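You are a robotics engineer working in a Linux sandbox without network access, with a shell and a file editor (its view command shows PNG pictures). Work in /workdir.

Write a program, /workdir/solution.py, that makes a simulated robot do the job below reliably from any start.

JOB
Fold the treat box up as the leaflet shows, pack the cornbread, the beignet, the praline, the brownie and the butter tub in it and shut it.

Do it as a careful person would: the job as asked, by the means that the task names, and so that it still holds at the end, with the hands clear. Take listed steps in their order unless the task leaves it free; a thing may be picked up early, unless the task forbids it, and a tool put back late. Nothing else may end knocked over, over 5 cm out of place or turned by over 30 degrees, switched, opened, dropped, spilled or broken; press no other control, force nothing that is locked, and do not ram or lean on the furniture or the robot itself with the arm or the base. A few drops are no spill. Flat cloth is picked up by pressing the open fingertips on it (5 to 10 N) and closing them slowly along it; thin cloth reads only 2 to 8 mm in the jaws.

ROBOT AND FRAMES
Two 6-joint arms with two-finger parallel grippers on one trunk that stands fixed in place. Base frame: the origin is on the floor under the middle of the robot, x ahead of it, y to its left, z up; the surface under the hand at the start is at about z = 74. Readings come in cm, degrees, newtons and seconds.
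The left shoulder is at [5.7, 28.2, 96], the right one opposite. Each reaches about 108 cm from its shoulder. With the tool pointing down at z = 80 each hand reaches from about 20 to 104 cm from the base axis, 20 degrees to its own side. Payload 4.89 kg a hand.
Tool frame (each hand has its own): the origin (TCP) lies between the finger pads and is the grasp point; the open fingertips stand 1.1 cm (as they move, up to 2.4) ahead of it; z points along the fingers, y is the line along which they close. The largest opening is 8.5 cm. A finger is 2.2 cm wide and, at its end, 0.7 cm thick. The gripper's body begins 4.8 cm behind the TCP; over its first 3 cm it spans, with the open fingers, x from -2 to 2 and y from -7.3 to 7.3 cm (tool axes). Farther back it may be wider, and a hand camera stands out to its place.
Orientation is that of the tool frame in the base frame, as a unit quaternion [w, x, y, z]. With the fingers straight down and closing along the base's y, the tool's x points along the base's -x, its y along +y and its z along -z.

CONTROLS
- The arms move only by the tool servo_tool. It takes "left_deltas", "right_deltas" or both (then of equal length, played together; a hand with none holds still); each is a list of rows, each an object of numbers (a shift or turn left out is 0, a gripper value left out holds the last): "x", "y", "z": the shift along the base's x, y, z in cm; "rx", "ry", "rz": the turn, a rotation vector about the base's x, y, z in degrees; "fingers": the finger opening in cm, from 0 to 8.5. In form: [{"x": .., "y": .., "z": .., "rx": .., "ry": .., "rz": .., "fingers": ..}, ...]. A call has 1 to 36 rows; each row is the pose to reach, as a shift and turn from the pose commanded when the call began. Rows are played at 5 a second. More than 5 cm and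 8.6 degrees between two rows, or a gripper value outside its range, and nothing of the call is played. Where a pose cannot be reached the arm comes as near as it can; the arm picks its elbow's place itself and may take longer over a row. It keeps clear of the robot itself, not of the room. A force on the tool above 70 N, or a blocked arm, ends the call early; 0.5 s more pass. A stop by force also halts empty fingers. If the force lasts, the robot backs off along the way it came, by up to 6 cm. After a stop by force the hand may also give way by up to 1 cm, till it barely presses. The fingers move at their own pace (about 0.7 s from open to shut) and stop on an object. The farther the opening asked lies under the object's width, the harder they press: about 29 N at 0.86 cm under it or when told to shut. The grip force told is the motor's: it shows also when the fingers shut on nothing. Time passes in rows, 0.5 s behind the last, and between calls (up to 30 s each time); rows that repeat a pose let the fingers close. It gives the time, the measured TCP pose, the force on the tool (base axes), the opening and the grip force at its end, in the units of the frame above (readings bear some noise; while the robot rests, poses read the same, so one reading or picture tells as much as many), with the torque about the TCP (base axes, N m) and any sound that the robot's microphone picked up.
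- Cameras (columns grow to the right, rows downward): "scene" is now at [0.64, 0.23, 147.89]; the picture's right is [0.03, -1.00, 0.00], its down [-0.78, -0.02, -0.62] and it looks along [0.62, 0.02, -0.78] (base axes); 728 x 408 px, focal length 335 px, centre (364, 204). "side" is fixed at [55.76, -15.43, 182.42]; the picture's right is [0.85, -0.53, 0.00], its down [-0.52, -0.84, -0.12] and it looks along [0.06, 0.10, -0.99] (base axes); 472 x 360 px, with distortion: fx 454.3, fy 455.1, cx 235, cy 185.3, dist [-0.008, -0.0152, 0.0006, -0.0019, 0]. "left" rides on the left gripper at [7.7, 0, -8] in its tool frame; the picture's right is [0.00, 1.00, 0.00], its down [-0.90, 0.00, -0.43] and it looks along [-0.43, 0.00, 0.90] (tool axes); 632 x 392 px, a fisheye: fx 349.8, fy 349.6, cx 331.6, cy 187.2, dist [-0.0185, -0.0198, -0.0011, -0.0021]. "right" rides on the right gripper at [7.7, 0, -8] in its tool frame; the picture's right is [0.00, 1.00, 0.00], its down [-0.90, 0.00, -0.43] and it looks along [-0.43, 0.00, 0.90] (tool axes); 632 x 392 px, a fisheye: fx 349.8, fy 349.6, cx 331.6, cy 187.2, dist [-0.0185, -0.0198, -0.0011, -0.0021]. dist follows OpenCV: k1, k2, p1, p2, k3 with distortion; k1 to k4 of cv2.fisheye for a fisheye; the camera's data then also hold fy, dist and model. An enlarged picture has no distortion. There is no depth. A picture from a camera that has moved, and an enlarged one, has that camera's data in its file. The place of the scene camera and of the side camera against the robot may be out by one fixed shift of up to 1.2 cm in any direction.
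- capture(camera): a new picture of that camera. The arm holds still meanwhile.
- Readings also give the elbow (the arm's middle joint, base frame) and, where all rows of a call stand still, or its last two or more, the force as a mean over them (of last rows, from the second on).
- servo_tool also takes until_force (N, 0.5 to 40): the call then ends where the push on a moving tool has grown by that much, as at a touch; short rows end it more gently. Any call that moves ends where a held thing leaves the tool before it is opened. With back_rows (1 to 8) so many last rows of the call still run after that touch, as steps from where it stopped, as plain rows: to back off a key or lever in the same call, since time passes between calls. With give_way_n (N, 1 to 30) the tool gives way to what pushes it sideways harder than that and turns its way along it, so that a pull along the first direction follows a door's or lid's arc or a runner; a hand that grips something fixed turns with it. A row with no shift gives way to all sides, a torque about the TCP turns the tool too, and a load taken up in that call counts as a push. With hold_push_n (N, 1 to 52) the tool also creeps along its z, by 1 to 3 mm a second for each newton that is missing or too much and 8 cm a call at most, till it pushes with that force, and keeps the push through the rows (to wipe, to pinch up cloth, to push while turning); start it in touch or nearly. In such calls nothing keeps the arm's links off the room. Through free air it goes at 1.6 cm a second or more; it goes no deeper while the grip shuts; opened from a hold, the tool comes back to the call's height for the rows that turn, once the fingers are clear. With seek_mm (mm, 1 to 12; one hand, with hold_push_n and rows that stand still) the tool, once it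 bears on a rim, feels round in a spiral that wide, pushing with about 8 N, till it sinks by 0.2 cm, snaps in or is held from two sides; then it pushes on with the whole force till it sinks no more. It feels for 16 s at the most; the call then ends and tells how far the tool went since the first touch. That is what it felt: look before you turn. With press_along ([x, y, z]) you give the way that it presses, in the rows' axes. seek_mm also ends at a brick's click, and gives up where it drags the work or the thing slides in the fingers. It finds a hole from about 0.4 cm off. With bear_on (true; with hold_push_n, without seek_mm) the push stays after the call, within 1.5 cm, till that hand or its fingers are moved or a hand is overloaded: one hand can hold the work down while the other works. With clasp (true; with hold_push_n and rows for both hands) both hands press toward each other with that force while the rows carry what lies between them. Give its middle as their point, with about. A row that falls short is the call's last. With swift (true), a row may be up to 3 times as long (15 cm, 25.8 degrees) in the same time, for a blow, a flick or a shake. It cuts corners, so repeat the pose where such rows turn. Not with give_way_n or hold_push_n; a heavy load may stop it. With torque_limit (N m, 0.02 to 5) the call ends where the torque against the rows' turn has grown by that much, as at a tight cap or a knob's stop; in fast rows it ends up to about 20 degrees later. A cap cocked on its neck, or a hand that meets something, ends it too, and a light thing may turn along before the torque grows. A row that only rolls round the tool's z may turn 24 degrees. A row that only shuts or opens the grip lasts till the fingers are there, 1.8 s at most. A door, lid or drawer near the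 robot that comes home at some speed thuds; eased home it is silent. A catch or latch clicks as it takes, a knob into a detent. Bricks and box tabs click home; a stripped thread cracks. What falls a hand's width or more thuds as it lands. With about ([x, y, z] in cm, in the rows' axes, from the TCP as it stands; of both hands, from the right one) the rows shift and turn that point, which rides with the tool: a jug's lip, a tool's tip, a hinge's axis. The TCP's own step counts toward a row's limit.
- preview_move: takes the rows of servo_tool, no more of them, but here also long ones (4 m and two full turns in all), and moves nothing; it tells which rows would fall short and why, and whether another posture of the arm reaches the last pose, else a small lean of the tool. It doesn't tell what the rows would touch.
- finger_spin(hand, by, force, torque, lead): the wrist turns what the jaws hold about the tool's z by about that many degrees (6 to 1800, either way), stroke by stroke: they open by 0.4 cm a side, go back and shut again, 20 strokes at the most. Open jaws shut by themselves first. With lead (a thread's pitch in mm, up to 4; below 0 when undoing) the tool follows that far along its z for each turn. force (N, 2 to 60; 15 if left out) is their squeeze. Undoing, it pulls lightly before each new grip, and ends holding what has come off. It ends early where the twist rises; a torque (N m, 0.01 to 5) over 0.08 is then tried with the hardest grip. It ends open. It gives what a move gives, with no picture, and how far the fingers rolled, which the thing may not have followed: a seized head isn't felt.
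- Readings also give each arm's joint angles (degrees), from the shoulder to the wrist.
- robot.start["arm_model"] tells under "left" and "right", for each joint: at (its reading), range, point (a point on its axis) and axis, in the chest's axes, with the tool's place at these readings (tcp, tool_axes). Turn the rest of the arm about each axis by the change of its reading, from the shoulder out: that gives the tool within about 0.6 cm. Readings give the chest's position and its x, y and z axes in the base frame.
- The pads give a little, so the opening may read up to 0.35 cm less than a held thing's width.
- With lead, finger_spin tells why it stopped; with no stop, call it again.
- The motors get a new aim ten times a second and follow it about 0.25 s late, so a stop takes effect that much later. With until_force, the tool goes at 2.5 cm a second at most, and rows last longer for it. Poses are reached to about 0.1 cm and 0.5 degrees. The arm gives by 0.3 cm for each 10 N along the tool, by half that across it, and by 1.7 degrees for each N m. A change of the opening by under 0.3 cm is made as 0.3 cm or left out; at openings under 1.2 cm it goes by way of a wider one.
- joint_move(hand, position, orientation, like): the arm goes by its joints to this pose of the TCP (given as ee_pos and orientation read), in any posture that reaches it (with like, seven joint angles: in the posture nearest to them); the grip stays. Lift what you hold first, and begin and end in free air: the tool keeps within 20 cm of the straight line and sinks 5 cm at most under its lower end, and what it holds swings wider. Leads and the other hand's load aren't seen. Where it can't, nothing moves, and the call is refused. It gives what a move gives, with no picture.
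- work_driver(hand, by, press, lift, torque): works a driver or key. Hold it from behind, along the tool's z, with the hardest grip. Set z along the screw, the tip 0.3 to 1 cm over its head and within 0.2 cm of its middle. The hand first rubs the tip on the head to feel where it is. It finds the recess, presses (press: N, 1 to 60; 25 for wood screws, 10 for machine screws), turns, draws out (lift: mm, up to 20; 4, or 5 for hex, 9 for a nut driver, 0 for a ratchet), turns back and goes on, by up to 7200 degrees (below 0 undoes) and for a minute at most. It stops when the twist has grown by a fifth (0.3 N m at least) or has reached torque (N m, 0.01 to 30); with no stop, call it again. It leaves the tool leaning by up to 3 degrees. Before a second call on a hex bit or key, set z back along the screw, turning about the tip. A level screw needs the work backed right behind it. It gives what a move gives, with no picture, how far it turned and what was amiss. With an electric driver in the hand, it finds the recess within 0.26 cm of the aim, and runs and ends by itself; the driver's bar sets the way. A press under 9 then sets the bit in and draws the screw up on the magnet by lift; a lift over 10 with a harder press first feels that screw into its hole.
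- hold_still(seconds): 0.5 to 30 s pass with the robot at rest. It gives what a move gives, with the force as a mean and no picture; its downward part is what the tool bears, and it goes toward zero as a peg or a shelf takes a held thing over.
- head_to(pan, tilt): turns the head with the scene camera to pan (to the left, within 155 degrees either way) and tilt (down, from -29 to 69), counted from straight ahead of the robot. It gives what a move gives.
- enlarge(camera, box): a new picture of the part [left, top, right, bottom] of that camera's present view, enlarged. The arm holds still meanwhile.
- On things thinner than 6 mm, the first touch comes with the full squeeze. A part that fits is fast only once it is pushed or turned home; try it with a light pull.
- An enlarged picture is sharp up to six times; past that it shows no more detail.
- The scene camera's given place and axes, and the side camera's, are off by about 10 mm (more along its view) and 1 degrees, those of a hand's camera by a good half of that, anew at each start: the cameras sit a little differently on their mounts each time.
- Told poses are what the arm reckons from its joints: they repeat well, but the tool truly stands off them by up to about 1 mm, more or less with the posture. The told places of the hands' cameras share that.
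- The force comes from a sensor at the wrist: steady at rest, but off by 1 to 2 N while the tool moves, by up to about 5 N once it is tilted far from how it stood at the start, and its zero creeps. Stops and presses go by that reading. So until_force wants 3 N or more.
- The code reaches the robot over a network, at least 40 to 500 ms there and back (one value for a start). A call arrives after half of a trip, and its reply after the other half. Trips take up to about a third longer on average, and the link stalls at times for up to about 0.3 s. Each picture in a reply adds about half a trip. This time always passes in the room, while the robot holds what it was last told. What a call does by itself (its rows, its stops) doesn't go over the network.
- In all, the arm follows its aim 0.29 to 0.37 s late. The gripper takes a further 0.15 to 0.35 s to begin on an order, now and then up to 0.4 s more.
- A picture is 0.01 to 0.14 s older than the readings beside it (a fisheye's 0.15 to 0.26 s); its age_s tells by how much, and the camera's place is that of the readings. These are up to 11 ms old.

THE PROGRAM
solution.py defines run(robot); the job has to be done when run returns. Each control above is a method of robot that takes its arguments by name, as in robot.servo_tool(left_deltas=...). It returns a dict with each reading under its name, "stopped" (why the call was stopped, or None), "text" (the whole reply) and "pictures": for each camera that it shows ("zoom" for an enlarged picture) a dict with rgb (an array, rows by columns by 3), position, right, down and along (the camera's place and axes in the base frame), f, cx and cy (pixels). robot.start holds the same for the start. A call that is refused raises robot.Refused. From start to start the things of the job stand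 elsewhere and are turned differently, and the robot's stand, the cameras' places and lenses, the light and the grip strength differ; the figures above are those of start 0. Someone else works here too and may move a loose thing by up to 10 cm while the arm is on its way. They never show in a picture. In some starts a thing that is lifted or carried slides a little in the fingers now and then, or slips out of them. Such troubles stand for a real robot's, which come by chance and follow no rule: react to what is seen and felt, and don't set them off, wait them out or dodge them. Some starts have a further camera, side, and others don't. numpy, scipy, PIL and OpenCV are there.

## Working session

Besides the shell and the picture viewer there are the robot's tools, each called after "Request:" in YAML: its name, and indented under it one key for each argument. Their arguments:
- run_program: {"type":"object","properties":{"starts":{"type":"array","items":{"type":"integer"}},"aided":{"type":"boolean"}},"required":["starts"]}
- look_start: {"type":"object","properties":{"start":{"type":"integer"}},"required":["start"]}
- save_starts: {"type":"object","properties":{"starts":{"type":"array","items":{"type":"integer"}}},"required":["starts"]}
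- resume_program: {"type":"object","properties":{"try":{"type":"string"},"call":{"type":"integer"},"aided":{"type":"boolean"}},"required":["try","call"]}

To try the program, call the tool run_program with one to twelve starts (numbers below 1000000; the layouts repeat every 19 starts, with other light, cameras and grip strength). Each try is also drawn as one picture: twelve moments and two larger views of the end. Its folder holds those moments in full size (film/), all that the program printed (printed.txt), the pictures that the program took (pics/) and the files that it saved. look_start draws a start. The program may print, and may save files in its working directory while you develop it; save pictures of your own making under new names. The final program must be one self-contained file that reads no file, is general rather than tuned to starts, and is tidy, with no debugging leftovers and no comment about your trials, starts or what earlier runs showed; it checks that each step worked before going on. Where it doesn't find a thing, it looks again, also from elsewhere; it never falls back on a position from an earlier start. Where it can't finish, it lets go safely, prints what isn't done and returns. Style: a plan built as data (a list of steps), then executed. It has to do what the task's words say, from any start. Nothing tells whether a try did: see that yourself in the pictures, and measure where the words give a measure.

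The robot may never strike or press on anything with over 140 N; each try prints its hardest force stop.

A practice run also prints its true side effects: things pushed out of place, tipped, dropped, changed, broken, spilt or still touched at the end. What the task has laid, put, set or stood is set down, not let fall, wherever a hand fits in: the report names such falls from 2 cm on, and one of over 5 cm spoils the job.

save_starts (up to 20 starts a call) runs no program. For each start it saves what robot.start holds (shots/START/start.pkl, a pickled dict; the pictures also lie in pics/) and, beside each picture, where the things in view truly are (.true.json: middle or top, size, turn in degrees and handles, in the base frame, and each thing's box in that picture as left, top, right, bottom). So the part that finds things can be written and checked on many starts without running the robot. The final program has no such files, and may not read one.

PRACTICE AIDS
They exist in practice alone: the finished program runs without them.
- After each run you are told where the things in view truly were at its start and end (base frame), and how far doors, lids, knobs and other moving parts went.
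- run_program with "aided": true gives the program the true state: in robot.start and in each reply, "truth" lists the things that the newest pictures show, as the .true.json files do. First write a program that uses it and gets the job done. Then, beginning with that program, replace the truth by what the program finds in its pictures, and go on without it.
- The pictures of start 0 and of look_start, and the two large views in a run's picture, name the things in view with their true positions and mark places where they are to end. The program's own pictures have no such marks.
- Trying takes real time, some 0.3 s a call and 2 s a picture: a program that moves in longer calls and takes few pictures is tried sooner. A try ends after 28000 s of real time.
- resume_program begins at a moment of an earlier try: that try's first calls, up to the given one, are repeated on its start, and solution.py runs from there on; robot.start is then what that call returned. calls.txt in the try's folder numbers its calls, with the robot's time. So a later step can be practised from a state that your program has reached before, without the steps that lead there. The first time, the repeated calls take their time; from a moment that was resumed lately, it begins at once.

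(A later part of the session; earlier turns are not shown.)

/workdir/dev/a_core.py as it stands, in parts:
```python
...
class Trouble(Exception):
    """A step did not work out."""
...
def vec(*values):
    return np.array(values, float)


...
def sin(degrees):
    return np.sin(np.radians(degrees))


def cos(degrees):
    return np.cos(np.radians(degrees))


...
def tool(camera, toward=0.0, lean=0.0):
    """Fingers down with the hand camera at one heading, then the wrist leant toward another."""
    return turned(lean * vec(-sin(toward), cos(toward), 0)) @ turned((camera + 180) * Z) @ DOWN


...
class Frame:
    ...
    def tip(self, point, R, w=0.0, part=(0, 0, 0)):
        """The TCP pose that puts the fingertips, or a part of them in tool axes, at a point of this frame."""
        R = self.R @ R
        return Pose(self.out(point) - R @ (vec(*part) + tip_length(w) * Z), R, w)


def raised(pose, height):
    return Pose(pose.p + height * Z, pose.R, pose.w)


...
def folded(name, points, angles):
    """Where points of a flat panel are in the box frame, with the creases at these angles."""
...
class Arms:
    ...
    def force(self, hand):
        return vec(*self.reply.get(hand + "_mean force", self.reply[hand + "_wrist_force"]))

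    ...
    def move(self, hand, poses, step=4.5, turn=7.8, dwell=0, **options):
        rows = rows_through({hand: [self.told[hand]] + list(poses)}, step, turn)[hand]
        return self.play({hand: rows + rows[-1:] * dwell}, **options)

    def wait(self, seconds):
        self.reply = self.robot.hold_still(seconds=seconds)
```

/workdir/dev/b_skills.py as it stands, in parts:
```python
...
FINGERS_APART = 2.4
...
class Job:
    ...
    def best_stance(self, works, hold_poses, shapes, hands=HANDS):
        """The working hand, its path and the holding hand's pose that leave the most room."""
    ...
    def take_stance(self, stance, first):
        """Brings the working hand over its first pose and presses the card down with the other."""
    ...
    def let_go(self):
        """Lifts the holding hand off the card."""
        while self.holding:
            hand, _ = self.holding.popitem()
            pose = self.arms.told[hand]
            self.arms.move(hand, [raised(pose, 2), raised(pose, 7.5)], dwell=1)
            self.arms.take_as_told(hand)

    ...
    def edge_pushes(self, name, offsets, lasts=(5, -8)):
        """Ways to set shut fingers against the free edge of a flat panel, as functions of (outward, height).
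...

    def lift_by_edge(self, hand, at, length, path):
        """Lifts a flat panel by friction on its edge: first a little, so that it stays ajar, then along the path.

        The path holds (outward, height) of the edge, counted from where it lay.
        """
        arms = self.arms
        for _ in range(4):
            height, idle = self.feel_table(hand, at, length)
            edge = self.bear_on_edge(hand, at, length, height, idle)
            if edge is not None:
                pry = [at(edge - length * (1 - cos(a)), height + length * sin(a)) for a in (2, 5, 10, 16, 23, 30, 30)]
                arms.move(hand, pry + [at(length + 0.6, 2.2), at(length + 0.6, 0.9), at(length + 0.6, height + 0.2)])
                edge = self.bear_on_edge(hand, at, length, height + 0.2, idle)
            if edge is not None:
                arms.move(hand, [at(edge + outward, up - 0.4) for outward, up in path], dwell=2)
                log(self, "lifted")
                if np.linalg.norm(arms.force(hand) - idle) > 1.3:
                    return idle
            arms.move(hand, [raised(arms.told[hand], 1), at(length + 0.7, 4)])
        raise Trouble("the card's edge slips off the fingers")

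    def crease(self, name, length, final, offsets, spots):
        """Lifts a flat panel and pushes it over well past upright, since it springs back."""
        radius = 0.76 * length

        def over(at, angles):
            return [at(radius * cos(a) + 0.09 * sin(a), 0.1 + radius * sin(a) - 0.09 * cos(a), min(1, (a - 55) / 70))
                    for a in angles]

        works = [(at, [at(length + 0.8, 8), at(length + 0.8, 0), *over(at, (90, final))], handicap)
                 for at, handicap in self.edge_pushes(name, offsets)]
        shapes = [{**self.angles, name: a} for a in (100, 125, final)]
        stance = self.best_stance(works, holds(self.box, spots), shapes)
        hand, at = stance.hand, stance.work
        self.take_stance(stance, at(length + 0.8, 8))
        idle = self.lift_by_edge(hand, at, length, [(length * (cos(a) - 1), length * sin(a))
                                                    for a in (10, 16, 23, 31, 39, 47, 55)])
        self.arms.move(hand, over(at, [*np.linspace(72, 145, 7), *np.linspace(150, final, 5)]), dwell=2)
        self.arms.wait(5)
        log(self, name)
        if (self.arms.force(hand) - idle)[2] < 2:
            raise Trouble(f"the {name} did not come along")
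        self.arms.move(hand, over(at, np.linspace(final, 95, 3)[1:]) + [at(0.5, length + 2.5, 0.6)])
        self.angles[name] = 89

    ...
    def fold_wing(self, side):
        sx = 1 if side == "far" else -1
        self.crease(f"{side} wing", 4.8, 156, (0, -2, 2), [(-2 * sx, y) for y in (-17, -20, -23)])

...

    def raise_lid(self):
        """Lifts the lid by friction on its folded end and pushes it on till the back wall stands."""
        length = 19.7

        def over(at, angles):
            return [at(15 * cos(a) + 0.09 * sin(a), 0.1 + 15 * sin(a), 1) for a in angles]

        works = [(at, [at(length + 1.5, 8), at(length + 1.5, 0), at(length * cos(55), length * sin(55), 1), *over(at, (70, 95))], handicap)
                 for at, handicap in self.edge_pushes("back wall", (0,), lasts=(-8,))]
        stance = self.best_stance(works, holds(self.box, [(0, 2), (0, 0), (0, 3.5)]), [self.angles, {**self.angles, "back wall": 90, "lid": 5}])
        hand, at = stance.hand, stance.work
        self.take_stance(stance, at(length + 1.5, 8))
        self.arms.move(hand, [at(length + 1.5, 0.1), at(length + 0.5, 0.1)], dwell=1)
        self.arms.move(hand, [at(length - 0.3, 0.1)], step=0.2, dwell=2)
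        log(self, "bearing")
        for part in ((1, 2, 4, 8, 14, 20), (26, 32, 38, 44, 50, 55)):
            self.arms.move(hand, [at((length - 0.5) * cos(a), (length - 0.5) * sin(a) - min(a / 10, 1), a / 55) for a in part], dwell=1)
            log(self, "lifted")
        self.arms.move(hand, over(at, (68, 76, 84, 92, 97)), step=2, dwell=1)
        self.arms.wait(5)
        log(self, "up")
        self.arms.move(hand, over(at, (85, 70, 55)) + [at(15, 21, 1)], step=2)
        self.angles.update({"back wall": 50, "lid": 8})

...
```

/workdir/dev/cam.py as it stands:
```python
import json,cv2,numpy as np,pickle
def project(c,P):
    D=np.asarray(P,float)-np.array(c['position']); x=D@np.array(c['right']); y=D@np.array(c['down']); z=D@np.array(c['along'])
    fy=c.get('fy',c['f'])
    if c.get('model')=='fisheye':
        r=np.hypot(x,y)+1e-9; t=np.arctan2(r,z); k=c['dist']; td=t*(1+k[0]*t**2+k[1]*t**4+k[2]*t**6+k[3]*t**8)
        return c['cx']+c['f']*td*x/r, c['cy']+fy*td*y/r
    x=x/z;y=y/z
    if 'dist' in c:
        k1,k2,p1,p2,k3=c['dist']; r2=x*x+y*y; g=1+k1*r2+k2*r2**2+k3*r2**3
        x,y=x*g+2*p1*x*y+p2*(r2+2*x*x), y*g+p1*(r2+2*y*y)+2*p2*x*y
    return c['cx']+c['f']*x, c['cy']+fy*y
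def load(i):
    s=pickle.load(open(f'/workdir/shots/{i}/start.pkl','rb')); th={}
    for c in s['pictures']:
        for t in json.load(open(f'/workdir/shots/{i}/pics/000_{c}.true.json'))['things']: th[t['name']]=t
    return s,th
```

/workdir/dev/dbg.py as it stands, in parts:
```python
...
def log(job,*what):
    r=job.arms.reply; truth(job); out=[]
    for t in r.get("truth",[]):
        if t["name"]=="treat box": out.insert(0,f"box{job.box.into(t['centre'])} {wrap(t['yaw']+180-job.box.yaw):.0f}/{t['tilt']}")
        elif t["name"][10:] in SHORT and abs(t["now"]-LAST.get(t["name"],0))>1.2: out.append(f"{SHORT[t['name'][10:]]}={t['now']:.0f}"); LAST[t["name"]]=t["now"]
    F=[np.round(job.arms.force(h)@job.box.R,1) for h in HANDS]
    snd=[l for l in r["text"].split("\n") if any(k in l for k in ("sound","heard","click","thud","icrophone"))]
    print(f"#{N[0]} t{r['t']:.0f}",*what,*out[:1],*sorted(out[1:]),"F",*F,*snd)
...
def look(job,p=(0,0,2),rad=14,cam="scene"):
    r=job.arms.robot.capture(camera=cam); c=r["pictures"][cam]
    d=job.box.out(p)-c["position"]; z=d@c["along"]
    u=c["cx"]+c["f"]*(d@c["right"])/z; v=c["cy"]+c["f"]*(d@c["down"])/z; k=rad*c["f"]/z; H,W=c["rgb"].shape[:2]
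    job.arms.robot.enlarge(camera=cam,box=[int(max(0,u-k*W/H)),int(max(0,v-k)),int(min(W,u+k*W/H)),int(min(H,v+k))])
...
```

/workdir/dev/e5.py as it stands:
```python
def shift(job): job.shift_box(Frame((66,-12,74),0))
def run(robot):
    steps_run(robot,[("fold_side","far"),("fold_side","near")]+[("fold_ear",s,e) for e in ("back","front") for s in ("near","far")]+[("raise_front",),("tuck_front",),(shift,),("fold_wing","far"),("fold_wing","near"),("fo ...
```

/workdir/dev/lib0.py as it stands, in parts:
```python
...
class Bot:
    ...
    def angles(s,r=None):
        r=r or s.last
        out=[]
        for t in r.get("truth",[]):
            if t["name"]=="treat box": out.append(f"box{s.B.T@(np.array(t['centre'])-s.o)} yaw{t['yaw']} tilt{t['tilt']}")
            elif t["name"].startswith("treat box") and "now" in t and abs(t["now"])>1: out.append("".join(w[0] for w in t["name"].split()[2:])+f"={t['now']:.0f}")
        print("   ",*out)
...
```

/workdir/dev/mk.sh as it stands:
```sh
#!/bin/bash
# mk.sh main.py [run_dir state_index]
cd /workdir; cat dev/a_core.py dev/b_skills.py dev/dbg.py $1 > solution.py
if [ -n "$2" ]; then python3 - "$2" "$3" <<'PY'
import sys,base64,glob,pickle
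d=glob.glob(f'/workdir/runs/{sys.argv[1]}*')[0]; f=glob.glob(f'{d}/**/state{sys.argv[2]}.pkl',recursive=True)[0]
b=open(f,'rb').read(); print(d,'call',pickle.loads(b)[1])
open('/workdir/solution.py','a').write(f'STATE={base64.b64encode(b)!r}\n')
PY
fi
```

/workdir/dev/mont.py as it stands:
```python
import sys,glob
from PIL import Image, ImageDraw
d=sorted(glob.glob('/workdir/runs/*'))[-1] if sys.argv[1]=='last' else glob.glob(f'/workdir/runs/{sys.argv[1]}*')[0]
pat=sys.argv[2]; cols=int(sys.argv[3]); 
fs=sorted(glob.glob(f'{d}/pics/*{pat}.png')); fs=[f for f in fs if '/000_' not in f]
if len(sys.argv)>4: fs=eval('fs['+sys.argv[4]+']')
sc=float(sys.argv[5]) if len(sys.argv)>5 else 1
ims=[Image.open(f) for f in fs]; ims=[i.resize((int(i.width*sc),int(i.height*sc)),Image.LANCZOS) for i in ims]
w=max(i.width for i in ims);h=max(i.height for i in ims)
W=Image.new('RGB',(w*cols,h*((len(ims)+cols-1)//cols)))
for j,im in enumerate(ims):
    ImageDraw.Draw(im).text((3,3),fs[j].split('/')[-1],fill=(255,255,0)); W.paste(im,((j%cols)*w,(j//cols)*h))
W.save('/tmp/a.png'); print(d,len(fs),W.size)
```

Request:
resume_program:
  try: "034_start5"
  call: 123
  aided: true

```text
start 5: the program ran to its end; ended at 370 s after 38 calls; force stops 0; side effects: treat box lid is still touched; treat box left dust is still touched; picture: runs/035_start5/film.png
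truly, at the start (base frame, cm): treat box middle [68.9, -23.1, 74.1], turned 178.0 degrees; cornbread middle [57.0, 21.4, 75.9], turned -86.0 degrees; treat box inside top [68.9, -23.2, 74.2], turned 178.0 degrees; beignet middle [57.0, 5.4, 76.0], turned -87.0 degrees; praline middle [65.2, 17.3, 75.7], turned -70.0 degrees; brownie middle [57.0, 13.4, 75.8], turned -96.0 degrees; butter tub middle [65.2, 9.3, 75.9], turned -90.0 degrees; treat box right side middle [57.6, -22.6, 74.1], turned to -0.0 degrees (shut 90.0, open 0.0); treat box right front ear middle [58.0, -12.5, 74.1], turned to -0.0 degrees (shut 90.0, open 0.0); treat box right back ear middle [57.2, -32.7, 74.1], turned to 0.0 degrees (shut 90.0, open 0.0); treat box front wall middle [69.3, -12.9, 74.1], turned to -0.0 degrees (shut 90.0, open 0.0); box leaflet middle [81.9, 20.5, 87.3], turned -90.0 degrees; treat box wall top middle [69.4, -10.0, 74.1], turned to -0.0 degrees (shut 90.0, open 0.0); treat box inner wall middle [69.5, -7.1, 74.1], turned to -0.0 degrees (shut 90.0, open 0.0); treat box back wall middle [68.5, -33.3, 74.1], turned to -0.0 degrees (shut 90.0, open 0.0); teal cutting board middle [61.0, 13.4, 74.4], turned -90.0 degrees
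truly, at the end (base frame, cm): treat box middle [66.3, -12.1, 74.1], turned -180.0 degrees; cornbread middle [57.0, 21.4, 75.9], turned -86.0 degrees; treat box inside top [66.3, -12.2, 74.2], turned -180.0 degrees; beignet middle [57.0, 5.4, 76.0], turned -87.0 degrees; praline middle [65.2, 17.3, 75.7], turned -70.0 degrees; brownie middle [57.0, 13.4, 75.8], turned -96.0 degrees; butter tub middle [65.2, 9.3, 75.9], turned -90.0 degrees; treat box left lid wing middle [72.6, -32.4, 74.9], turned to 156.2 degrees (shut 90.0, open 0.0); treat box lid middle [66.3, -32.1, 74.1], turned to 0.1 degrees (shut 90.0, open 0.0); treat box back wall middle [66.3, -22.3, 74.1], turned to -0.1 degrees (shut 90.0, open 0.0); treat box lid flap middle [66.3, -41.5, 74.1], turned to 0.0 degrees (shut 90.0, open 0.0); treat box right back ear middle [60.6, -19.3, 76.7], turned to 90.7 degrees (shut 90.0, open 0.0); treat box right lid wing middle [55.9, -32.4, 74.1], turned to 0.3 degrees (shut 90.0, open 0.0); treat box left back ear middle [71.9, -19.3, 76.7], turned to 90.2 degrees (shut 90.0, open 0.0); treat box right side middle [57.7, -12.1, 76.8], turned to 91.3 degrees (shut 90.0, open 0.0); treat box left side middle [74.8, -12.1, 76.8], turned to 91.3 degrees (shut 90.0, open 0.0)
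truly, parts that move: treat box right side turns from 90 (shut) to 0 (open) degrees: -0 at the start, -0 to 156.7 on the way, 91.3 at the end; treat box right front ear turns from 90 (shut) to 0 (open) degrees: -0 at the start, -55.8 to 154.5 on the way, 89.6 at the end; treat box right back ear turns from 90 (shut) to 0 (open) degrees: 0 at the start, -55.7 to 154.7 on the way, 90.7 at the end; treat box front wall turns from 90 (shut) to 0 (open) degrees: -0 at the start, -0.1 to 90.5 on the way, 89.5 at the end; treat box wall top turns from 90 (shut) to 0 (open) degrees: -0 at the start, -0 to 103.1 on the way, 83 at the end; treat box inner wall turns from 90 (shut) to 0 (open) degrees: -0 at the start, -0 to 105.1 on the way, 96.2 at the end; treat box back wall turns from 90 (shut) to 0 (open) degrees: -0 at the start, -0.1 to 0.2 on the way, -0.1 at the end; treat box left side turns from 90 (shut) to 0 (open) degrees: -0 at the start, -0 to 159 on the way, 91.3 at the end
== 7 tuck_front [] at call 123
  stance 1.7 left cam-0 lean0@-180 hold[ 0. -3.] cam-90 lean25@-90
#128 t298 held box[0.  0.  0.1] 0/0 fbe=90 ffe=91 fs=91 fw=42 iw=7 nbe=91 nfe=91 ns=91 F [0.2 0.5 0. ] [-3.6 -0.4 15.7]
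#129 t302 pushed box[0.  0.  0.1] 0/0 fw=89 iw=9 wt=18 F [-0.3  1.3  1. ] [-4.2 -0.2 19.1]
#131 t308 (4.5, 2.2, 3.15) 3.15 box[0.  0.  0.1] 0/0 fw=90 iw=37 wt=103 F [-0.2 -0.1  2.6] [-3.8 -0.4 19.2]
#132 t309 (5.0, 1.6, 2.6) 2.69 box[0.  0.  0.1] 0/0 iw=48 F [ 0.2 -0.9  1.7] [-3.7 -0.3 19.2]
#133 t311 (5.5, 1.6, 2.1) 2.12 box[0.  0.  0.1] 0/0 iw=55 F [-0.9 -1.2  0.3] [-3.6 -0.1 19.2]
#134 t312 (6.0, 1.7, 1.6) 1.73 box[0.  0.  0.1] 0/0 ffe=90 fw=89 iw=64 nfe=90 wt=100 F [-0.4 -2.9 -0.5] [-3.3  0.  19.2]
#135 t314 (6.5, 1.85, 1.1) 1.31 box[0.  0.  0.1] 0/0 iw=87 wt=83 F [ 0.5 -3.3 -0.2] [-2.2  1.3 18.9]
#136 t316 (7.22, 2.0, 0) 0.64 box[-0.01  0.1   0.1 ] 1/0 iw=105 wt=75 F [ 0.5  1.4 -2.2] [-2.2  1.4 19. ]
#137 t318 pinched 0.64 box[0.  0.  0.1] 1/0 F [ 0.6  2.6 -3.4] [-2.1  0.9 19. ]
#139 t322 done box[0.  0.  0.1] 1/0 iw=97 wt=82 F [ 0.3  0.2 -0.1] [-2.4  0.1 20.9]
== 8 shift [] at call 139
#145 t338 done box[0.1 0.  0.1] 0/0 F [-0.3  0.7  0. ] [ 0.8 -0.4 -0.7]
== 9 fold_wing ['far'] at call 145
  stance 2.0 right cam180 lean13@-180 hold[ -2. -17.] cam90 lean25@90
#157 t361 lifted box[ 0.2 -0.1  0.1] 0/0 fwg=62 F [-4.8  1.7 19.5] [3.5 0.1 1.4]
#159 t370 far wing box[ 0.2 -0.1  0.1] 0/0 fwg=156 F [-4.8  1.  19.5] [ 1.9 -0.5  0.9]
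#159 t370 TROUBLE the far wing did not come along box[ 0.2 -0.1  0.1] 0/0 F [-4.8  1.  19.5] [ 1.9 -0.5  0.9]
```

```bash
cd /workdir; head -24 runs/035*/printed.txt
```

```text
== 7 tuck_front [] at call 123
  stance 1.7 left cam-0 lean0@-180 hold[ 0. -3.] cam-90 lean25@-90
#128 t298 held box[0.  0.  0.1] 0/0 fbe=90 ffe=91 fs=91 fw=42 iw=7 nbe=91 nfe=91 ns=91 F [0.2 0.5 0. ] [-3.6 -0.4 15.7]
#129 t302 pushed box[0.  0.  0.1] 0/0 fw=89 iw=9 wt=18 F [-0.3  1.3  1. ] [-4.2 -0.2 19.1]
#131 t308 (4.5, 2.2, 3.15) 3.15 box[0.  0.  0.1] 0/0 fw=90 iw=37 wt=103 F [-0.2 -0.1  2.6] [-3.8 -0.4 19.2]
#132 t309 (5.0, 1.6, 2.6) 2.69 box[0.  0.  0.1] 0/0 iw=48 F [ 0.2 -0.9  1.7] [-3.7 -0.3 19.2]
#133 t311 (5.5, 1.6, 2.1) 2.12 box[0.  0.  0.1] 0/0 iw=55 F [-0.9 -1.2  0.3] [-3.6 -0.1 19.2]
#134 t312 (6.0, 1.7, 1.6) 1.73 box[0.  0.  0.1] 0/0 ffe=90 fw=89 iw=64 nfe=90 wt=100 F [-0.4 -2.9 -0.5] [-3.3  0.  19.2]
#135 t314 (6.5, 1.85, 1.1) 1.31 box[0.  0.  0.1] 0/0 iw=87 wt=83 F [ 0.5 -3.3 -0.2] [-2.2  1.3 18.9]
#136 t316 (7.22, 2.0, 0) 0.64 box[-0.01  0.1   0.1 ] 1/0 iw=105 wt=75 F [ 0.5  1.4 -2.2] [-2.2  1.4 19. ]
#137 t318 pinched 0.64 box[0.  0.  0.1] 1/0 F [ 0.6  2.6 -3.4] [-2.1  0.9 19. ]
#139 t322 done box[0.  0.  0.1] 1/0 iw=97 wt=82 F [ 0.3  0.2 -0.1] [-2.4  0.1 20.9]
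== 8 shift [] at call 139
#145 t338 done box[0.1 0.  0.1] 0/0 F [-0.3  0.7  0. ] [ 0.8 -0.4 -0.7]
== 9 fold_wing ['far'] at call 145
  stance 2.0 right cam180 lean13@-180 hold[ -2. -17.] cam90 lean25@90
#157 t361 lifted box[ 0.2 -0.1  0.1] 0/0 fwg=62 F [-4.8  1.7 19.5] [3.5 0.1 1.4]
#159 t370 far wing box[ 0.2 -0.1  0.1] 0/0 fwg=156 F [-4.8  1.  19.5] [ 1.9 -0.5  0.9]
#159 t370 TROUBLE the far wing did not come along box[ 0.2 -0.1  0.1] 0/0 F [-4.8  1.  19.5] [ 1.9 -0.5  0.9]
```

```bash
cd /workdir; python3 - <<'E'
s=open('dev/b_skills.py').read()
s=s.replace('''        if (self.arms.force(hand) - idle)[2] < 2:
            raise Trouble(f"the {name} did not come along")
''','')
s=s.replace("4.8, 156, (0, -2, 2)","4.8, 152, (0, -2, 2)")
open('dev/b_skills.py','w').write(s)
E
dev/mk.sh dev/e5.py 035 9
```

```text
/workdir/runs/035_start5 call 145
```

Request:
resume_program:
  try: "035_start5"
  call: 145
  aided: true

```text
start 5: the program ran to its end; ended at 526 s after 84 calls; force stops 0; side effects: none; picture: runs/036_start5/film.png
truly, at the start (base frame, cm): treat box middle [68.9, -23.1, 74.1], turned 178.0 degrees; cornbread middle [57.0, 21.4, 75.9], turned -86.0 degrees; treat box inside top [68.9, -23.2, 74.2], turned 178.0 degrees; beignet middle [57.0, 5.4, 76.0], turned -87.0 degrees; praline middle [65.2, 17.3, 75.7], turned -70.0 degrees; brownie middle [57.0, 13.4, 75.8], turned -96.0 degrees; butter tub middle [65.2, 9.3, 75.9], turned -90.0 degrees; treat box right side middle [57.6, -22.6, 74.1], turned to -0.0 degrees (shut 90.0, open 0.0); treat box right front ear middle [58.0, -12.5, 74.1], turned to -0.0 degrees (shut 90.0, open 0.0); treat box right back ear middle [57.2, -32.7, 74.1], turned to 0.0 degrees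 (shut 90.0, open 0.0); treat box front wall middle [69.3, -12.9, 74.1], turned to -0.0 degrees (shut 90.0, open 0.0); box leaflet middle [81.9, 20.5, 87.3], turned -90.0 degrees; treat box wall top middle [69.4, -10.0, 74.1], turned to -0.0 degrees (shut 90.0, open 0.0); treat box inner wall middle [69.5, -7.1, 74.1], turned to -0.0 degrees (shut 90.0, open 0.0); treat box back wall middle [68.5, -33.3, 74.1], turned to -0.0 degrees (shut 90.0, open 0.0); teal cutting board middle [61.0, 13.4, 74.4], turned -90.0 degrees
truly, at the end (base frame, cm): treat box middle [66.6, -12.0, 74.1], turned -180.0 degrees; cornbread middle [57.0, 21.4, 75.9], turned -86.0 degrees; treat box inside top [66.6, -12.1, 74.2], turned -180.0 degrees; beignet middle [57.0, 5.4, 76.0], turned -87.0 degrees; praline middle [65.2, 17.3, 75.7], turned -70.0 degrees; brownie middle [57.0, 13.4, 75.8], turned -96.0 degrees; butter tub middle [65.2, 9.3, 75.9], turned -90.0 degrees; treat box wall top middle [66.6, -4.7, 79.5], turned to 88.3 degrees (shut 90.0, open 0.0); treat box front wall middle [66.6, -4.5, 76.8], turned to 89.5 degrees (shut 90.0, open 0.0); treat box inner wall middle [66.6, -5.0, 76.9], turned to 91.0 degrees (shut 90.0, open 0.0); treat box right front ear middle [61.0, -4.7, 76.7], turned to 89.6 degrees (shut 90.0, open 0.0); treat box left side middle [75.2, -11.9, 76.8], turned to 91.3 degrees (shut 90.0, open 0.0); treat box right side middle [58.1, -12.0, 76.8], turned to 91.2 degrees (shut 90.0, open 0.0); treat box right back ear middle [61.0, -19.2, 76.7], turned to 90.6 degrees (shut 90.0, open 0.0); treat box left back ear middle [72.3, -19.2, 76.7], turned to 90.4 degrees (shut 90.0, open 0.0); teal cutting board middle [61.0, 13.4, 74.4], turned -90.0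 degrees
truly, parts that move: treat box right side turns from 90 (shut) to 0 (open) degrees: -0 at the start, -0 to 91.4 on the way, 91.2 at the end; treat box right front ear turns from 90 (shut) to 0 (open) degrees: -0 at the start, -0 to 90.8 on the way, 89.6 at the end; treat box right back ear turns from 90 (shut) to 0 (open) degrees: 0 at the start, 0 to 90.8 on the way, 90.6 at the end; treat box front wall turns from 90 (shut) to 0 (open) degrees: -0 at the start, -0 to 90.5 on the way, 89.5 at the end; treat box wall top turns from 90 (shut) to 0 (open) degrees: -0 at the start, -0 to 103.1 on the way, 88.3 at the end; treat box inner wall turns from 90 (shut) to 0 (open) degrees: -0 at the start, -0 to 105.1 on the way, 91 at the end; treat box back wall turns from 90 (shut) to 0 (open) degrees: -0 at the start, -0.1 to 1.2 on the way, 0 at the end; treat box left back ear turns from 90 (shut) to 0 (open) degrees: 90.4 at the start, 90.2 to 90.5 on the way, 90.4 at the end
fwg=61 iw=96 nbe=91 ns=91 F [-4.3  1.3 19.3] [3.6 0.4 1.5]
#159 t370 far wing box[ 0.2 -0.1  0.1] 0/0 fwg=152 F [-4.3  1.1 19.3] [ 1.7 -0.7  1.1]
#160 t372 done box[ 0.2 -0.1  0.1] 0/0 fwg=90 F [-3.5  0.8 19.2] [ 0.6 -0.3 -0.3]
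== 10 fold_wing ['near'] at call 160
  stance 2.0 right cam180 lean13@-0 hold[  2. -17.] cam-120 lean38@60
#175 t403 lifted box[0.2 0.  0.1] 0/0 nw=57 F [-1.2  1.2 19.5] [-4.9 -0.9  3.8]
#177 t412 near wing box[0.2 0.  0.1] 0/0 nw=148 F [-1.5  1.4 19.6] [-1.  -0.5  1.2]
#178 t413 done box[0.2 0.  0.1] 0/0 nw=87 F [-1.1  1.9 19.3] [ 0.5 -0.3 -0.3]
== 11 fold_flap [] at call 178
  stance 2.0 right cam-90 lean13@90 hold[  0. -15.] cam90 lean25@90
#191 t440 lifted box[0.  0.  0.1] 0/0 flap=59 F [-2.7  2.9 19. ] [ 1.1 -3.7  2. ]
#193 t449 flap box[0.  0.  0.1] 0/0 flap=172 F [-2.6  2.7 18.9] [-0.  -1.1  2.1]
#194 t451 done box[0.  0.  0.1] 0/0 flap=102 F [-3.8  3.5 21.1] [ 1.2  0.  -0.5]
== 12 raise_lid [] at call 194
  stance 2.0 right cam90 lean13@90 hold[0. 0.] cam30 lean25@30
#201 t468 bearing box[0.  0.1 0.1] 0/0 ffe=90 flap=108 fw=90 nfe=90 wt=83 F [-4.7  3.1 19.6] [ 1.6 -8.4 -0.6]
#202 t470 lifted box[0.1 0.2 0.1] 0/0 flap=113 lid=23 F [-2.5  6.3 19.6] [ 0.5 -7.1  1.3]
#203 t472 lifted box[0.1 0.2 0.1] 0/0 flap=102 lid=46 F [-2.3  5.5 19.9] [ 0.8 -1.2 -0.8]
#205 t480 up box[0.1 0.2 0.1] 0/0 F [-2.   4.7 19.4] [ 0.6 -1.  -0.5]
#206 t483 done box[0.1 0.2 0.1] 0/0 F [-2.   4.  18.9] [ 0.4 -0.2 -0.6]
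== 13 shut_lid [] at call 206
  stance 2.0 right cam-90 lean8@-90 hold[0. 8.] cam90 lean25@90
#212 t500 up box[0.  0.  0.1] 0/0 iw=91 wt=88 F [-3.6  0.8 18.4] [ 0.5 -1.2 -0.1] heard: click, click
#213 t502 (90, 30) box[ 0.  -0.1  0.1] 0/0 F [-4.   0.6 18.8] [ 0.6 -0.8 -0.5]
#214 t503 (90, 45) box[ 0.  -0.1  0.1] 0/0 F [-3.5  0.3 18.8] [ 0.4 -0.8 -0.2]
#215 t505 (90, 55) box[ 0.  -0.1  0.1] 0/0 F [-3.5  0.7 18.5] [ 0.4 -1.  -0.1]
#216 t506 (90, 65) box[ 0.  -0.1  0.1] 0/0 F [-3.9  1.3 20.6] [ 0.3 -0.8  0. ]
#217 t508 (90, 72) box[ 0.  -0.1  0.1] 0/0 F [-3.9  1.1 20.6] [ 0.4 -0.6  0. ]
#218 t509 (90, 78) box[ 0.  -0.1  0.1] 0/0 F [-3.9  0.7 20.1] [ 0.6 -0.4 -0.1]
#219 t510 (90, 84) box[ 0.  -0.1  0.1] 0/0 F [-3.5  1.3 20.5] [ 0.1 -0.1 -0.2]
#220 t511 (90, 90) box[ 0.  -0.1  0.1] 0/0 F [-3.4  1.  20.5] [ 0.3 -0.5  0.2]
#221 t518 held box[ 0.  -0.1  0.1] 0/0 F [-3.3  1.2 20.3] [ 0.4 -0.3  0.2]
#224 t519 eased box[ 0.  -0.1  0.1] 0/0 F [-3.5  1.4 20.5] [ 1.   0.1 -0.2]
#227 t526 done box[ 0.  -0.1  0.1] 0/0 F [-1.3  0.2  0. ] [ 0.5 -0.2 -0.2]
```

```bash
cd /workdir; head -14 runs/036*/printed.txt
```

```text
== 9 fold_wing ['far'] at call 145
  stance 2.0 right cam180 lean13@-180 hold[ -2. -17.] cam90 lean25@90
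#157 t361 lifted box[ 0.2 -0.1  0.1] 0/0 fbe=90 fs=91 fwg=61 iw=96 nbe=91 ns=91 F [-4.3  1.3 19.3] [3.6 0.4 1.5]
#159 t370 far wing box[ 0.2 -0.1  0.1] 0/0 fwg=152 F [-4.3  1.1 19.3] [ 1.7 -0.7  1.1]
#160 t372 done box[ 0.2 -0.1  0.1] 0/0 fwg=90 F [-3.5  0.8 19.2] [ 0.6 -0.3 -0.3]
== 10 fold_wing ['near'] at call 160
  stance 2.0 right cam180 lean13@-0 hold[  2. -17.] cam-120 lean38@60
#175 t403 lifted box[0.2 0.  0.1] 0/0 nw=57 F [-1.2  1.2 19.5] [-4.9 -0.9  3.8]
#177 t412 near wing box[0.2 0.  0.1] 0/0 nw=148 F [-1.5  1.4 19.6] [-1.  -0.5  1.2]
#178 t413 done box[0.2 0.  0.1] 0/0 nw=87 F [-1.1  1.9 19.3] [ 0.5 -0.3 -0.3]
== 11 fold_flap [] at call 178
  stance 2.0 right cam-90 lean13@90 hold[  0. -15.] cam90 lean25@90
#191 t440 lifted box[0.  0.  0.1] 0/0 flap=59 F [-2.7  2.9 19. ] [ 1.1 -3.7  2. ]
#193 t449 flap box[0.  0.  0.1] 0/0 flap=172 F [-2.6  2.7 18.9] [-0.  -1.1  2.1]
```

```bash
cd /workdir; python3 - <<'E'
s=open('dev/b_skills.py').read()
a=s.index('    def raise_lid(self')
s=s[:a]+'''    def wall_holds(self):
        return [self.box.tip((0, 8.0, 5.45), tool(90 + flip, 90, lean), FINGERS_APART) for flip, lean in product((0, 180), (25,))]

    def on_lid(self, at, shapes, s):
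        points = [folded("lid", (0, -12.87 - s, 0), {"back wall": wall, "lid": lid}) for wall, lid in shapes]
        return [at(-12.87 - y, z, 1) for _, y, z in points]

    def raise_lid(self):
        """Lifts the lid by friction on its folded end and pushes it on till the back wall stands."""
        length = 14.3
        shapes = [(15, 50), (35, 45), (55, 40), (75, 35), (90, 35)]
        works = [(at, [at(length + 1.5, 8), at(length + 1.5, 0), *self.on_lid(at, shapes[::2], 11.5)], handicap)
                 for at, handicap in self.edge_pushes("lid", (0,), lasts=(-8,))]
        stance = self.best_stance(works, self.wall_holds(), [{}])
        hand, at = stance.hand, stance.work
        self.take_stance(stance, at(length + 1.5, 8))
        self.arms.move(hand, [at(length + 1.5, 0.1), at(length + 0.5, 0.1)], dwell=1)
        self.arms.move(hand, [at(length - 0.2, 0.1)], step=0.2, dwell=2)
        log(self, "bearing")
        self.arms.move(hand, [at((length - 0.2) * cos(a), (length - 0.2) * sin(a) - min(a / 25, 0.6), a / 110)
                              for a in (1, 2, 4, 8, 14, 20, 26, 32, 38, 44, 50, 55)], dwell=1)
        log(self, "lifted")
        for shape in shapes:
            self.arms.move(hand, self.on_lid(at, [shape], 11.5), step=1.5, dwell=1)
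            log(self, shape)
        self.arms.wait(5)
        self.arms.move(hand, self.on_lid(at, [(70, 30), (50, 25), (40, 15)], 11.5) + [at(8, 22, 1)], step=2)
        self.angles.update({"back wall": 50, "lid": 28})

    def shut_lid(self):
        """Pushes the lid over and down while the other hand holds the front wall."""
        shapes = [(35, 15), (55, 25), (75, 30), (90, 35), (90, 45), (90, 55), (90, 65), (90, 72), (90, 78), (90, 84), (90, 90)]
        works = [(at, self.on_lid(at, shapes[::3] + shapes[-1:], 9.5), handicap)
                 for at, handicap in self.edge_pushes("lid", (0,), lasts=(-8, -20))]
        stance = self.best_stance(works, self.wall_holds(), [{}])
        hand, at = stance.hand, stance.work
        self.take_stance(stance, at(8, 22, 1))
        self.arms.move(hand, self.on_lid(at, shapes[:4], 9.5), step=2)
        log(self, "up")
        for shape in shapes[4:]:
            self.arms.move(hand, self.on_lid(at, [shape], 9.5), step=0.8, dwell=1)
            log(self, shape)
            if self.arms.force(hand)[2] > 12: break
        self.arms.wait(6)
        log(self, "held"); look(self)
        self.arms.move(hand, [raised(self.arms.told[hand], 1.5)], step=0.5)
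        log(self, "eased")
        self.arms.move(hand, [raised(self.arms.told[hand], 10)])
        log(self, "off")
        self.let_go()
        self.arms.wait(3)
'''
open('dev/b_skills.py','w').write(s)
E
dev/mk.sh dev/e5.py; python3 dev/fake.py "[5]" | grep -v "^# *[0-9]* t[0-9]* [^T]" | tail -5; dev/mk.sh dev/e5.py 036 12
```

```text
== 12 raise_lid [] at call 127
  stance 2.0 right cam90 lean13@90 hold[0. 8.] cam90 lean25@90
== 13 shut_lid [] at call 142
  stance 2.0 right cam-90 lean8@-90 hold[0. 8.] cam90 lean25@90
cpu 11.7
/workdir/runs/036_start5 call 194
```

Request:
resume_program:
  try: "036_start5"
  call: 194
  aided: true

```text
start 5: the program ran to its end; ended at 522 s after 33 calls; force stops 0; side effects: none; picture: runs/037_start5/film.png
truly, at the start (base frame, cm): treat box middle [68.9, -23.1, 74.1], turned 178.0 degrees; cornbread middle [57.0, 21.4, 75.9], turned -86.0 degrees; treat box inside top [68.9, -23.2, 74.2], turned 178.0 degrees; beignet middle [57.0, 5.4, 76.0], turned -87.0 degrees; praline middle [65.2, 17.3, 75.7], turned -70.0 degrees; brownie middle [57.0, 13.4, 75.8], turned -96.0 degrees; butter tub middle [65.2, 9.3, 75.9], turned -90.0 degrees; treat box right side middle [57.6, -22.6, 74.1], turned to -0.0 degrees (shut 90.0, open 0.0); treat box right front ear middle [58.0, -12.5, 74.1], turned to -0.0 degrees (shut 90.0, open 0.0); treat box right back ear middle [57.2, -32.7, 74.1], turned to 0.0 degrees (shut 90.0, open 0.0); treat box front wall middle [69.3, -12.9, 74.1], turned to -0.0 degrees (shut 90.0, open 0.0); box leaflet middle [81.9, 20.5, 87.3], turned -90.0 degrees; treat box wall top middle [69.4, -10.0, 74.1], turned to -0.0 degrees (shut 90.0, open 0.0); treat box inner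 wall middle [69.5, -7.1, 74.1], turned to -0.0 degrees (shut 90.0, open 0.0); treat box back wall middle [68.5, -33.3, 74.1], turned to -0.0 degrees (shut 90.0, open 0.0); teal cutting board middle [61.0, 13.4, 74.4], turned -90.0 degrees
truly, at the end (base frame, cm): treat box middle [66.6, -12.1, 74.1], turned -180.0 degrees; cornbread middle [57.0, 21.4, 75.9], turned -86.0 degrees; treat box inside top [66.6, -12.2, 74.2], turned -180.0 degrees; beignet middle [57.0, 5.4, 76.0], turned -87.0 degrees; praline middle [65.2, 17.3, 75.7], turned -70.0 degrees; brownie middle [57.0, 13.4, 75.8], turned -96.0 degrees; butter tub middle [65.2, 9.3, 75.9], turned -90.0 degrees; treat box wall top middle [66.5, -4.8, 79.5], turned to 88.3 degrees (shut 90.0, open 0.0); treat box front wall middle [66.5, -4.6, 76.8], turned to 89.5 degrees (shut 90.0, open 0.0); treat box inner wall middle [66.5, -5.1, 76.9], turned to 90.9 degrees (shut 90.0, open 0.0); treat box right front ear middle [60.9, -4.9, 76.7], turned to 89.6 degrees (shut 90.0, open 0.0); treat box right side middle [58.0, -12.1, 76.8], turned to 91.2 degrees (shut 90.0, open 0.0); treat box left side middle [75.1, -12.0, 76.8], turned to 91.3 degrees (shut 90.0, open 0.0); treat box right back ear middle [60.9, -19.3, 76.7], turned to 90.6 degrees (shut 90.0, open 0.0); treat box left back ear middle [72.3, -19.3, 76.7], turned to 90.1 degrees (shut 90.0, open 0.0); treat box back wall middle [66.6, -22.2, 74.1], turned to -0.4 degrees (shut 90.0, open 0.0)
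truly, parts that move: treat box right side turns from 90 (shut) to 0 (open) degrees: -0 at the start, -0 to 91.3 on the way, 91.2 at the end; treat box right front ear turns from 90 (shut) to 0 (open) degrees: -0 at the start, -0 to 90 on the way, 89.6 at the end; treat box right back ear turns from 90 (shut) to 0 (open) degrees: 0 at the start, 0 to 90.7 on the way, 90.6 at the end; treat box front wall turns from 90 (shut) to 0 (open) degrees: -0 at the start, -0 to 90.4 on the way, 89.5 at the end; treat box wall top turns from 90 (shut) to 0 (open) degrees: -0 at the start, -0 to 88.3 on the way, 88.3 at the end; treat box inner wall turns from 90 (shut) to 0 (open) degrees: -0 at the start, -0 to 96.2 on the way, 90.9 at the end; treat box back wall turns from 90 (shut) to 0 (open) degrees: -0 at the start, -0.4 to -0 on the way, -0.4 at the end; treat box left side turns from 90 (shut) to 0 (open) degrees: 91.3 at the start, 91.3 to 91.3 on the way, 91.3 at the end
== 12 raise_lid [] at call 194
  stance 2.0 right cam90 lean13@90 hold[0. 8.] cam90 lean25@90
#201 t468 bearing box[0.  0.  0.1] 0/0 flap=107 fs=91 fw=90 fwg=89 iw=91 ns=91 nw=87 wt=88 F [-4.9  1.  20.7] [ 1.4 -3.6  0.5]
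#202 t471 lifted box[0.  0.1 0.1] 0/0 lid=53 F [-3.8  1.9 20.4] [-1.  -8.1  8.5]
#203 t472 (15, 50) box[0.  0.1 0.1] 0/0 flap=102 lid=68 F [-2.2  1.9 19.4] [ -5.5 -12.4  27. ]
#204 t473 (35, 45) box[0.  0.1 0.1] 0/0 lid=82 F [-3.1  2.4 20.5] [ 0.7 -1.4 -0.3]
#205 t475 (55, 40) box[0.  0.1 0.1] 0/0 lid=31 F [-3.   2.4 20.3] [ 0.6 -1.  -0.2]
#206 t477 (75, 35) box[0.  0.1 0.1] 0/0 fbe=90 nbe=91 F [-2.9  2.3 20.2] [ 0.7 -0.9 -0.3]
#207 t478 (90, 35) box[0.  0.1 0.1] 0/0 F [-2.6  1.9 20.1] [ 0.7 -1.  -0.2]
#209 t488 done box[0.1 0.1 0.1] 0/0 F [-2.6  1.5 19.6] [ 0.8 -0.5 -0.5]
== 13 shut_lid [] at call 209
  stance 2.0 right cam-90 lean8@-90 hold[-0.  8.] cam90 lean25@90
#211 t498 up box[0.  0.  0.1] 0/0 F [-2.3  0.8 19.6] [ 0.8 -0.5 -0.3]
#212 t500 (90, 45) box[0.  0.  0.1] 0/0 F [-2.4  1.5 19.7] [ 0.5 -1.  -0.3]
#213 t501 (90, 55) box[0.  0.  0.1] 0/0 F [-2.3  0.7 19.5] [ 0.4 -0.6 -0.1]
#214 t502 (90, 65) box[0.  0.  0.1] 0/0 F [-2.4  1.2 19.5] [ 0.7 -0.9 -0.2]
#215 t504 (90, 72) box[0.  0.  0.1] 0/0 F [-2.3  0.8 19.6] [ 0.5 -0.5  0. ]
#216 t505 (90, 78) box[0.  0.  0.1] 0/0 F [-2.2  1.1 19.7] [ 0.7 -0.4 -0.4]
#217 t506 (90, 84) box[0.  0.  0.1] 0/0 F [-2.   1.4 19.5] [ 0.5 -0.3  0.2]
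#218 t507 (90, 90) box[0.  0.  0.1] 0/0 F [-1.9  1.3 19.5] [ 0.3 -0.6  0.3]
#219 t514 held box[0.  0.  0.1] 0/0 F [-2.   1.  19.6] [ 0.5 -0.6  0.1]
#222 t515 eased box[0.  0.  0.1] 0/0 nfe=90 F [-2.   1.7 19.7] [ 0.5 -0.7 -0.6]
#223 t517 off box[0.  0.  0.1] 0/0 F [-1.5  1.3 18.9] [ 0.5 -0.4 -0.7]
#225 t522 done box[ 0.  -0.1  0.1] 0/0 F [-1.1  0.5 -0.2] [ 0.5 -0.3 -0.6]
```

```bash
cd /workdir; python3 dev/mont.py last zoom 2
```

```text
/workdir/runs/037_start5 2 (1456, 408)
```

```bash
cd /workdir; python3 - <<'E'
s=open('dev/b_skills.py').read()
s=s.replace('''                pry = [at(edge - length * (1 - cos(a)), height + length * sin(a)) for a in (2, 5, 10, 16, 23, 30, 30)]
                arms.move(hand, pry + [at(length + 0.6, 2.2), at(length + 0.6, 0.9), at(length + 0.6, height + 0.2)])
''','''                rises = vec(0.07, 0.17, 0.35, 0.55, 0.78, 1, 1) * 1.15 * np.sqrt(length)
                pry = [at(edge - length + np.sqrt(length ** 2 - rise ** 2), height + rise) for rise in rises]
                arms.move(hand, pry + [at(length + 0.6, up) for up in (0.8 * rises[-1], 0.9, height + 0.2)])
''')
a=s.index('    def raise_lid(self'); b=s.index('    def shut_lid(self')
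s=s[:a]+'''    def raise_lid(self):
        """Lifts the lid by friction on its folded end and pushes it on till the back wall stands."""
        length = 14.3

        def corner(wall, lid):
            _, y, z = folded("lid", (0, -12.87 - length, 0), {"back wall": wall, "lid": lid})
            return -12.87 - y, z

        def pushing(at):
            leaning = [(60, 40), (75, 36), (90, 35)]
            return [at(corner(*shape)[0], corner(*shape)[1] - 2.4, 0.7) for shape in ((28, 44), (43, 43))] + self.on_lid(at, leaning, 12)

        works = [(at, [at(length + 1, 8), at(length + 1, 0), *pushing(at)[::2]], handicap)
                 for at, handicap in self.edge_pushes("lid", (0,), lasts=(-8,))]
        stance = self.best_stance(works, self.wall_holds(), [{}])
        hand, at = stance.hand, stance.work
        self.take_stance(stance, at(length + 1, 8))
        self.lift_by_edge(hand, at, length, [vec(*corner(*shape)) - (length, 1.7) for shape in
                                             ((0, 12), (0, 17), (0, 23), (1, 30), (5, 36), (14, 42))], 0.4)
        for pose in pushing(at):
            self.arms.move(hand, [pose], step=1.5, dwell=1)
            log(self, "push")
        self.arms.wait(5)
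        self.arms.move(hand, self.on_lid(at, [(70, 30), (50, 25), (40, 15)], 11.5) + [at(8, 22, 1)], step=2)
        self.angles.update({"back wall": 50, "lid": 28})

'''+s[b:]
s=s.replace("def lift_by_edge(self, hand, at, length, path):","def lift_by_edge(self, hand, at, length, path, least=1.3):").replace("- idle) > 1.3:","- idle) > least:")
open('dev/b_skills.py','w').write(s)
E
dev/mk.sh dev/e5.py; python3 dev/fake.py "[5]" | grep -v "^# *[0-9]* t[0-9]* [^T]" | tail -5; dev/mk.sh dev/e5.py 036 12
```

```text
== 12 raise_lid [] at call 127
  stance 2.0 right cam90 lean13@90 hold[0. 8.] cam90 lean25@90
== 13 shut_lid [] at call 141
  stance 2.0 right cam-90 lean8@-90 hold[0. 8.] cam90 lean25@90
cpu 11.8
/workdir/runs/036_start5 call 194
```

Request:
resume_program:
  try: "036_start5"
  call: 194
  aided: true

```text
start 5: the program ran to its end; ended at 531 s after 39 calls; force stops 0; side effects: none; picture: runs/038_start5/film.png
truly, at the start (base frame, cm): treat box middle [68.9, -23.1, 74.1], turned 178.0 degrees; cornbread middle [57.0, 21.4, 75.9], turned -86.0 degrees; treat box inside top [68.9, -23.2, 74.2], turned 178.0 degrees; beignet middle [57.0, 5.4, 76.0], turned -87.0 degrees; praline middle [65.2, 17.3, 75.7], turned -70.0 degrees; brownie middle [57.0, 13.4, 75.8], turned -96.0 degrees; butter tub middle [65.2, 9.3, 75.9], turned -90.0 degrees; treat box right side middle [57.6, -22.6, 74.1], turned to -0.0 degrees (shut 90.0, open 0.0); treat box right front ear middle [58.0, -12.5, 74.1], turned to -0.0 degrees (shut 90.0, open 0.0); treat box right back ear middle [57.2, -32.7, 74.1], turned to 0.0 degrees (shut 90.0, open 0.0); treat box front wall middle [69.3, -12.9, 74.1], turned to -0.0 degrees (shut 90.0, open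 0.0); box leaflet middle [81.9, 20.5, 87.3], turned -90.0 degrees; treat box wall top middle [69.4, -10.0, 74.1], turned to -0.0 degrees (shut 90.0, open 0.0); treat box inner wall middle [69.5, -7.1, 74.1], turned to -0.0 degrees (shut 90.0, open 0.0); treat box back wall middle [68.5, -33.3, 74.1], turned to -0.0 degrees (shut 90.0, open 0.0); teal cutting board middle [61.0, 13.4, 74.4], turned -90.0 degrees
truly, at the end (base frame, cm): treat box middle [66.6, -12.1, 74.1], turned -180.0 degrees; cornbread middle [57.0, 21.4, 75.9], turned -86.0 degrees; treat box inside top [66.6, -12.2, 74.2], turned -180.0 degrees; beignet middle [57.0, 5.4, 76.0], turned -87.0 degrees; praline middle [65.2, 17.3, 75.7], turned -70.0 degrees; brownie middle [57.0, 13.4, 75.8], turned -96.0 degrees; butter tub middle [65.2, 9.3, 75.9], turned -90.0 degrees; treat box wall top middle [66.6, -4.8, 79.5], turned to 87.6 degrees (shut 90.0, open 0.0); treat box front wall middle [66.6, -4.6, 76.8], turned to 89.5 degrees (shut 90.0, open 0.0); treat box inner wall middle [66.6, -5.1, 76.9], turned to 91.6 degrees (shut 90.0, open 0.0); treat box right front ear middle [61.0, -4.8, 76.7], turned to 89.6 degrees (shut 90.0, open 0.0); treat box right side middle [58.1, -12.1, 76.8], turned to 91.2 degrees (shut 90.0, open 0.0); treat box left side middle [75.1, -12.0, 76.8], turned to 91.2 degrees (shut 90.0, open 0.0); treat box left back ear middle [72.3, -19.3, 76.7], turned to 90.1 degrees (shut 90.0, open 0.0); treat box right back ear middle [61.0, -19.3, 76.7], turned to 90.6 degrees (shut 90.0, open 0.0); teal cutting board middle [61.0, 13.4, 74.4], turned -90.0 degrees
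truly, parts that move: treat box right side turns from 90 (shut) to 0 (open) degrees: -0 at the start, -0 to 91.2 on the way, 91.2 at the end; treat box right front ear turns from 90 (shut) to 0 (open) degrees: -0 at the start, -0 to 90.9 on the way, 89.6 at the end; treat box right back ear turns from 90 (shut) to 0 (open) degrees: 0 at the start, 0 to 90.6 on the way, 90.6 at the end; treat box front wall turns from 90 (shut) to 0 (open) degrees: -0 at the start, -0 to 90.5 on the way, 89.5 at the end; treat box wall top turns from 90 (shut) to 0 (open) degrees: -0 at the start, -0 to 87.6 on the way, 87.6 at the end; treat box inner wall turns from 90 (shut) to 0 (open) degrees: -0 at the start, -0 to 96.1 on the way, 91.6 at the end; treat box back wall turns from 90 (shut) to 0 (open) degrees: -0 at the start, -0.1 to -0 on the way, -0 at the end; treat box lid turns from 90 (shut) to 0 (open) degrees: 0.2 at the start, 0 to 54.2 on the way, 21.1 at the end
== 12 raise_lid [] at call 194
  stance 2.0 right cam90 lean13@90 hold[0. 8.] cam90 lean25@90
#208 t480 lifted box[0.1 0.4 0.1] 0/0 fbe=90 flap=129 fs=91 fw=90 fwg=89 iw=92 lid=54 nbe=91 ns=91 nw=87 wt=88 F [-2.4 12.7 20.6] [-0.5 -8.9 10.6]
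#209 t481 push box[0.1 0.3 0.1] 0/0 flap=102 lid=21 F [-2.4  8.  20.3] [ 1.  -0.5 -0.3]
#210 t483 push box[0.1 0.3 0.1] 0/0 F [-2.3  7.1 19.9] [ 0.3 -0.6 -0.2]
#211 t484 push box[0.1 0.2 0.1] 0/0 F [-2.2  7.4 20.2] [ 0.4 -0.4 -0.2]
#212 t486 push box[0.1 0.2 0.1] 0/0 F [-2.   6.8 19.9] [ 0.5 -0.5 -0.4]
#213 t487 push box[0.1 0.2 0.1] 0/0 F [-1.8  6.2 19.9] [ 0.6 -1.1 -0.3]
#215 t497 done box[0.2 0.2 0.1] 0/0 F [-1.6  4.7 19.6] [ 0.6 -0.4  0. ]
== 13 shut_lid [] at call 215
  stance 2.0 right cam-90 lean8@-90 hold[-0.  8.] cam90 lean25@90
#217 t507 up box[ 0.  -0.1  0.1] 0/0 F [-1.2  3.5 19. ] [ 0.4 -1.  -0.2]
#218 t509 (90, 45) box[ 0.  -0.1  0.1] 0/0 F [-1.6  3.5 19.1] [ 0.6 -0.9  0. ]
#219 t510 (90, 55) box[ 0.  -0.1  0.1] 0/0 F [-1.6  3.6 19.6] [ 0.4 -0.5 -0.1]
#220 t511 (90, 65) box[ 0.  -0.1  0.1] 0/0 F [-1.1  3.5 19.6] [ 0.3 -0.5  0.4]
#221 t513 (90, 72) box[ 0.  -0.1  0.1] 0/0 F [-1.5  3.4 19.4] [ 0.5 -0.5 -0.1]
#222 t514 (90, 78) box[ 0.  -0.1  0.1] 0/0 F [-1.6  3.3 19.2] [ 0.5 -0.3 -0.3]
#223 t515 (90, 84) box[ 0.  -0.1  0.1] 0/0 F [-1.4  3.2 19.2] [0.2 0.  0.1]
#224 t516 (90, 90) box[ 0.  -0.1  0.1] 0/0 F [-1.5  3.3 19.4] [ 0.9 -0.5 -0.1]
#225 t523 held box[ 0.  -0.1  0.1] 0/0 F [-1.3  2.9 19.4] [ 0.7 -0.4 -0. ]
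#228 t524 eased box[ 0.  -0.1  0.1] 0/0 nfe=91 F [-1.1  2.7 19. ] [ 0.9 -0.7 -0.8]
#229 t526 off box[ 0.  -0.1  0.1] 0/0 F [-1.   2.2 18.6] [ 0.6 -0.3 -0.6]
#231 t530 done box[-0.1 -0.2  0.1] 0/0 nfe=90 F [-1.   0.7  0. ] [ 0.4 -0.4 -0.5]
```

```bash
cd /workdir; python3 dev/mont.py last zoom 2
```

```text
/workdir/runs/038_start5 2 (1456, 408)
```

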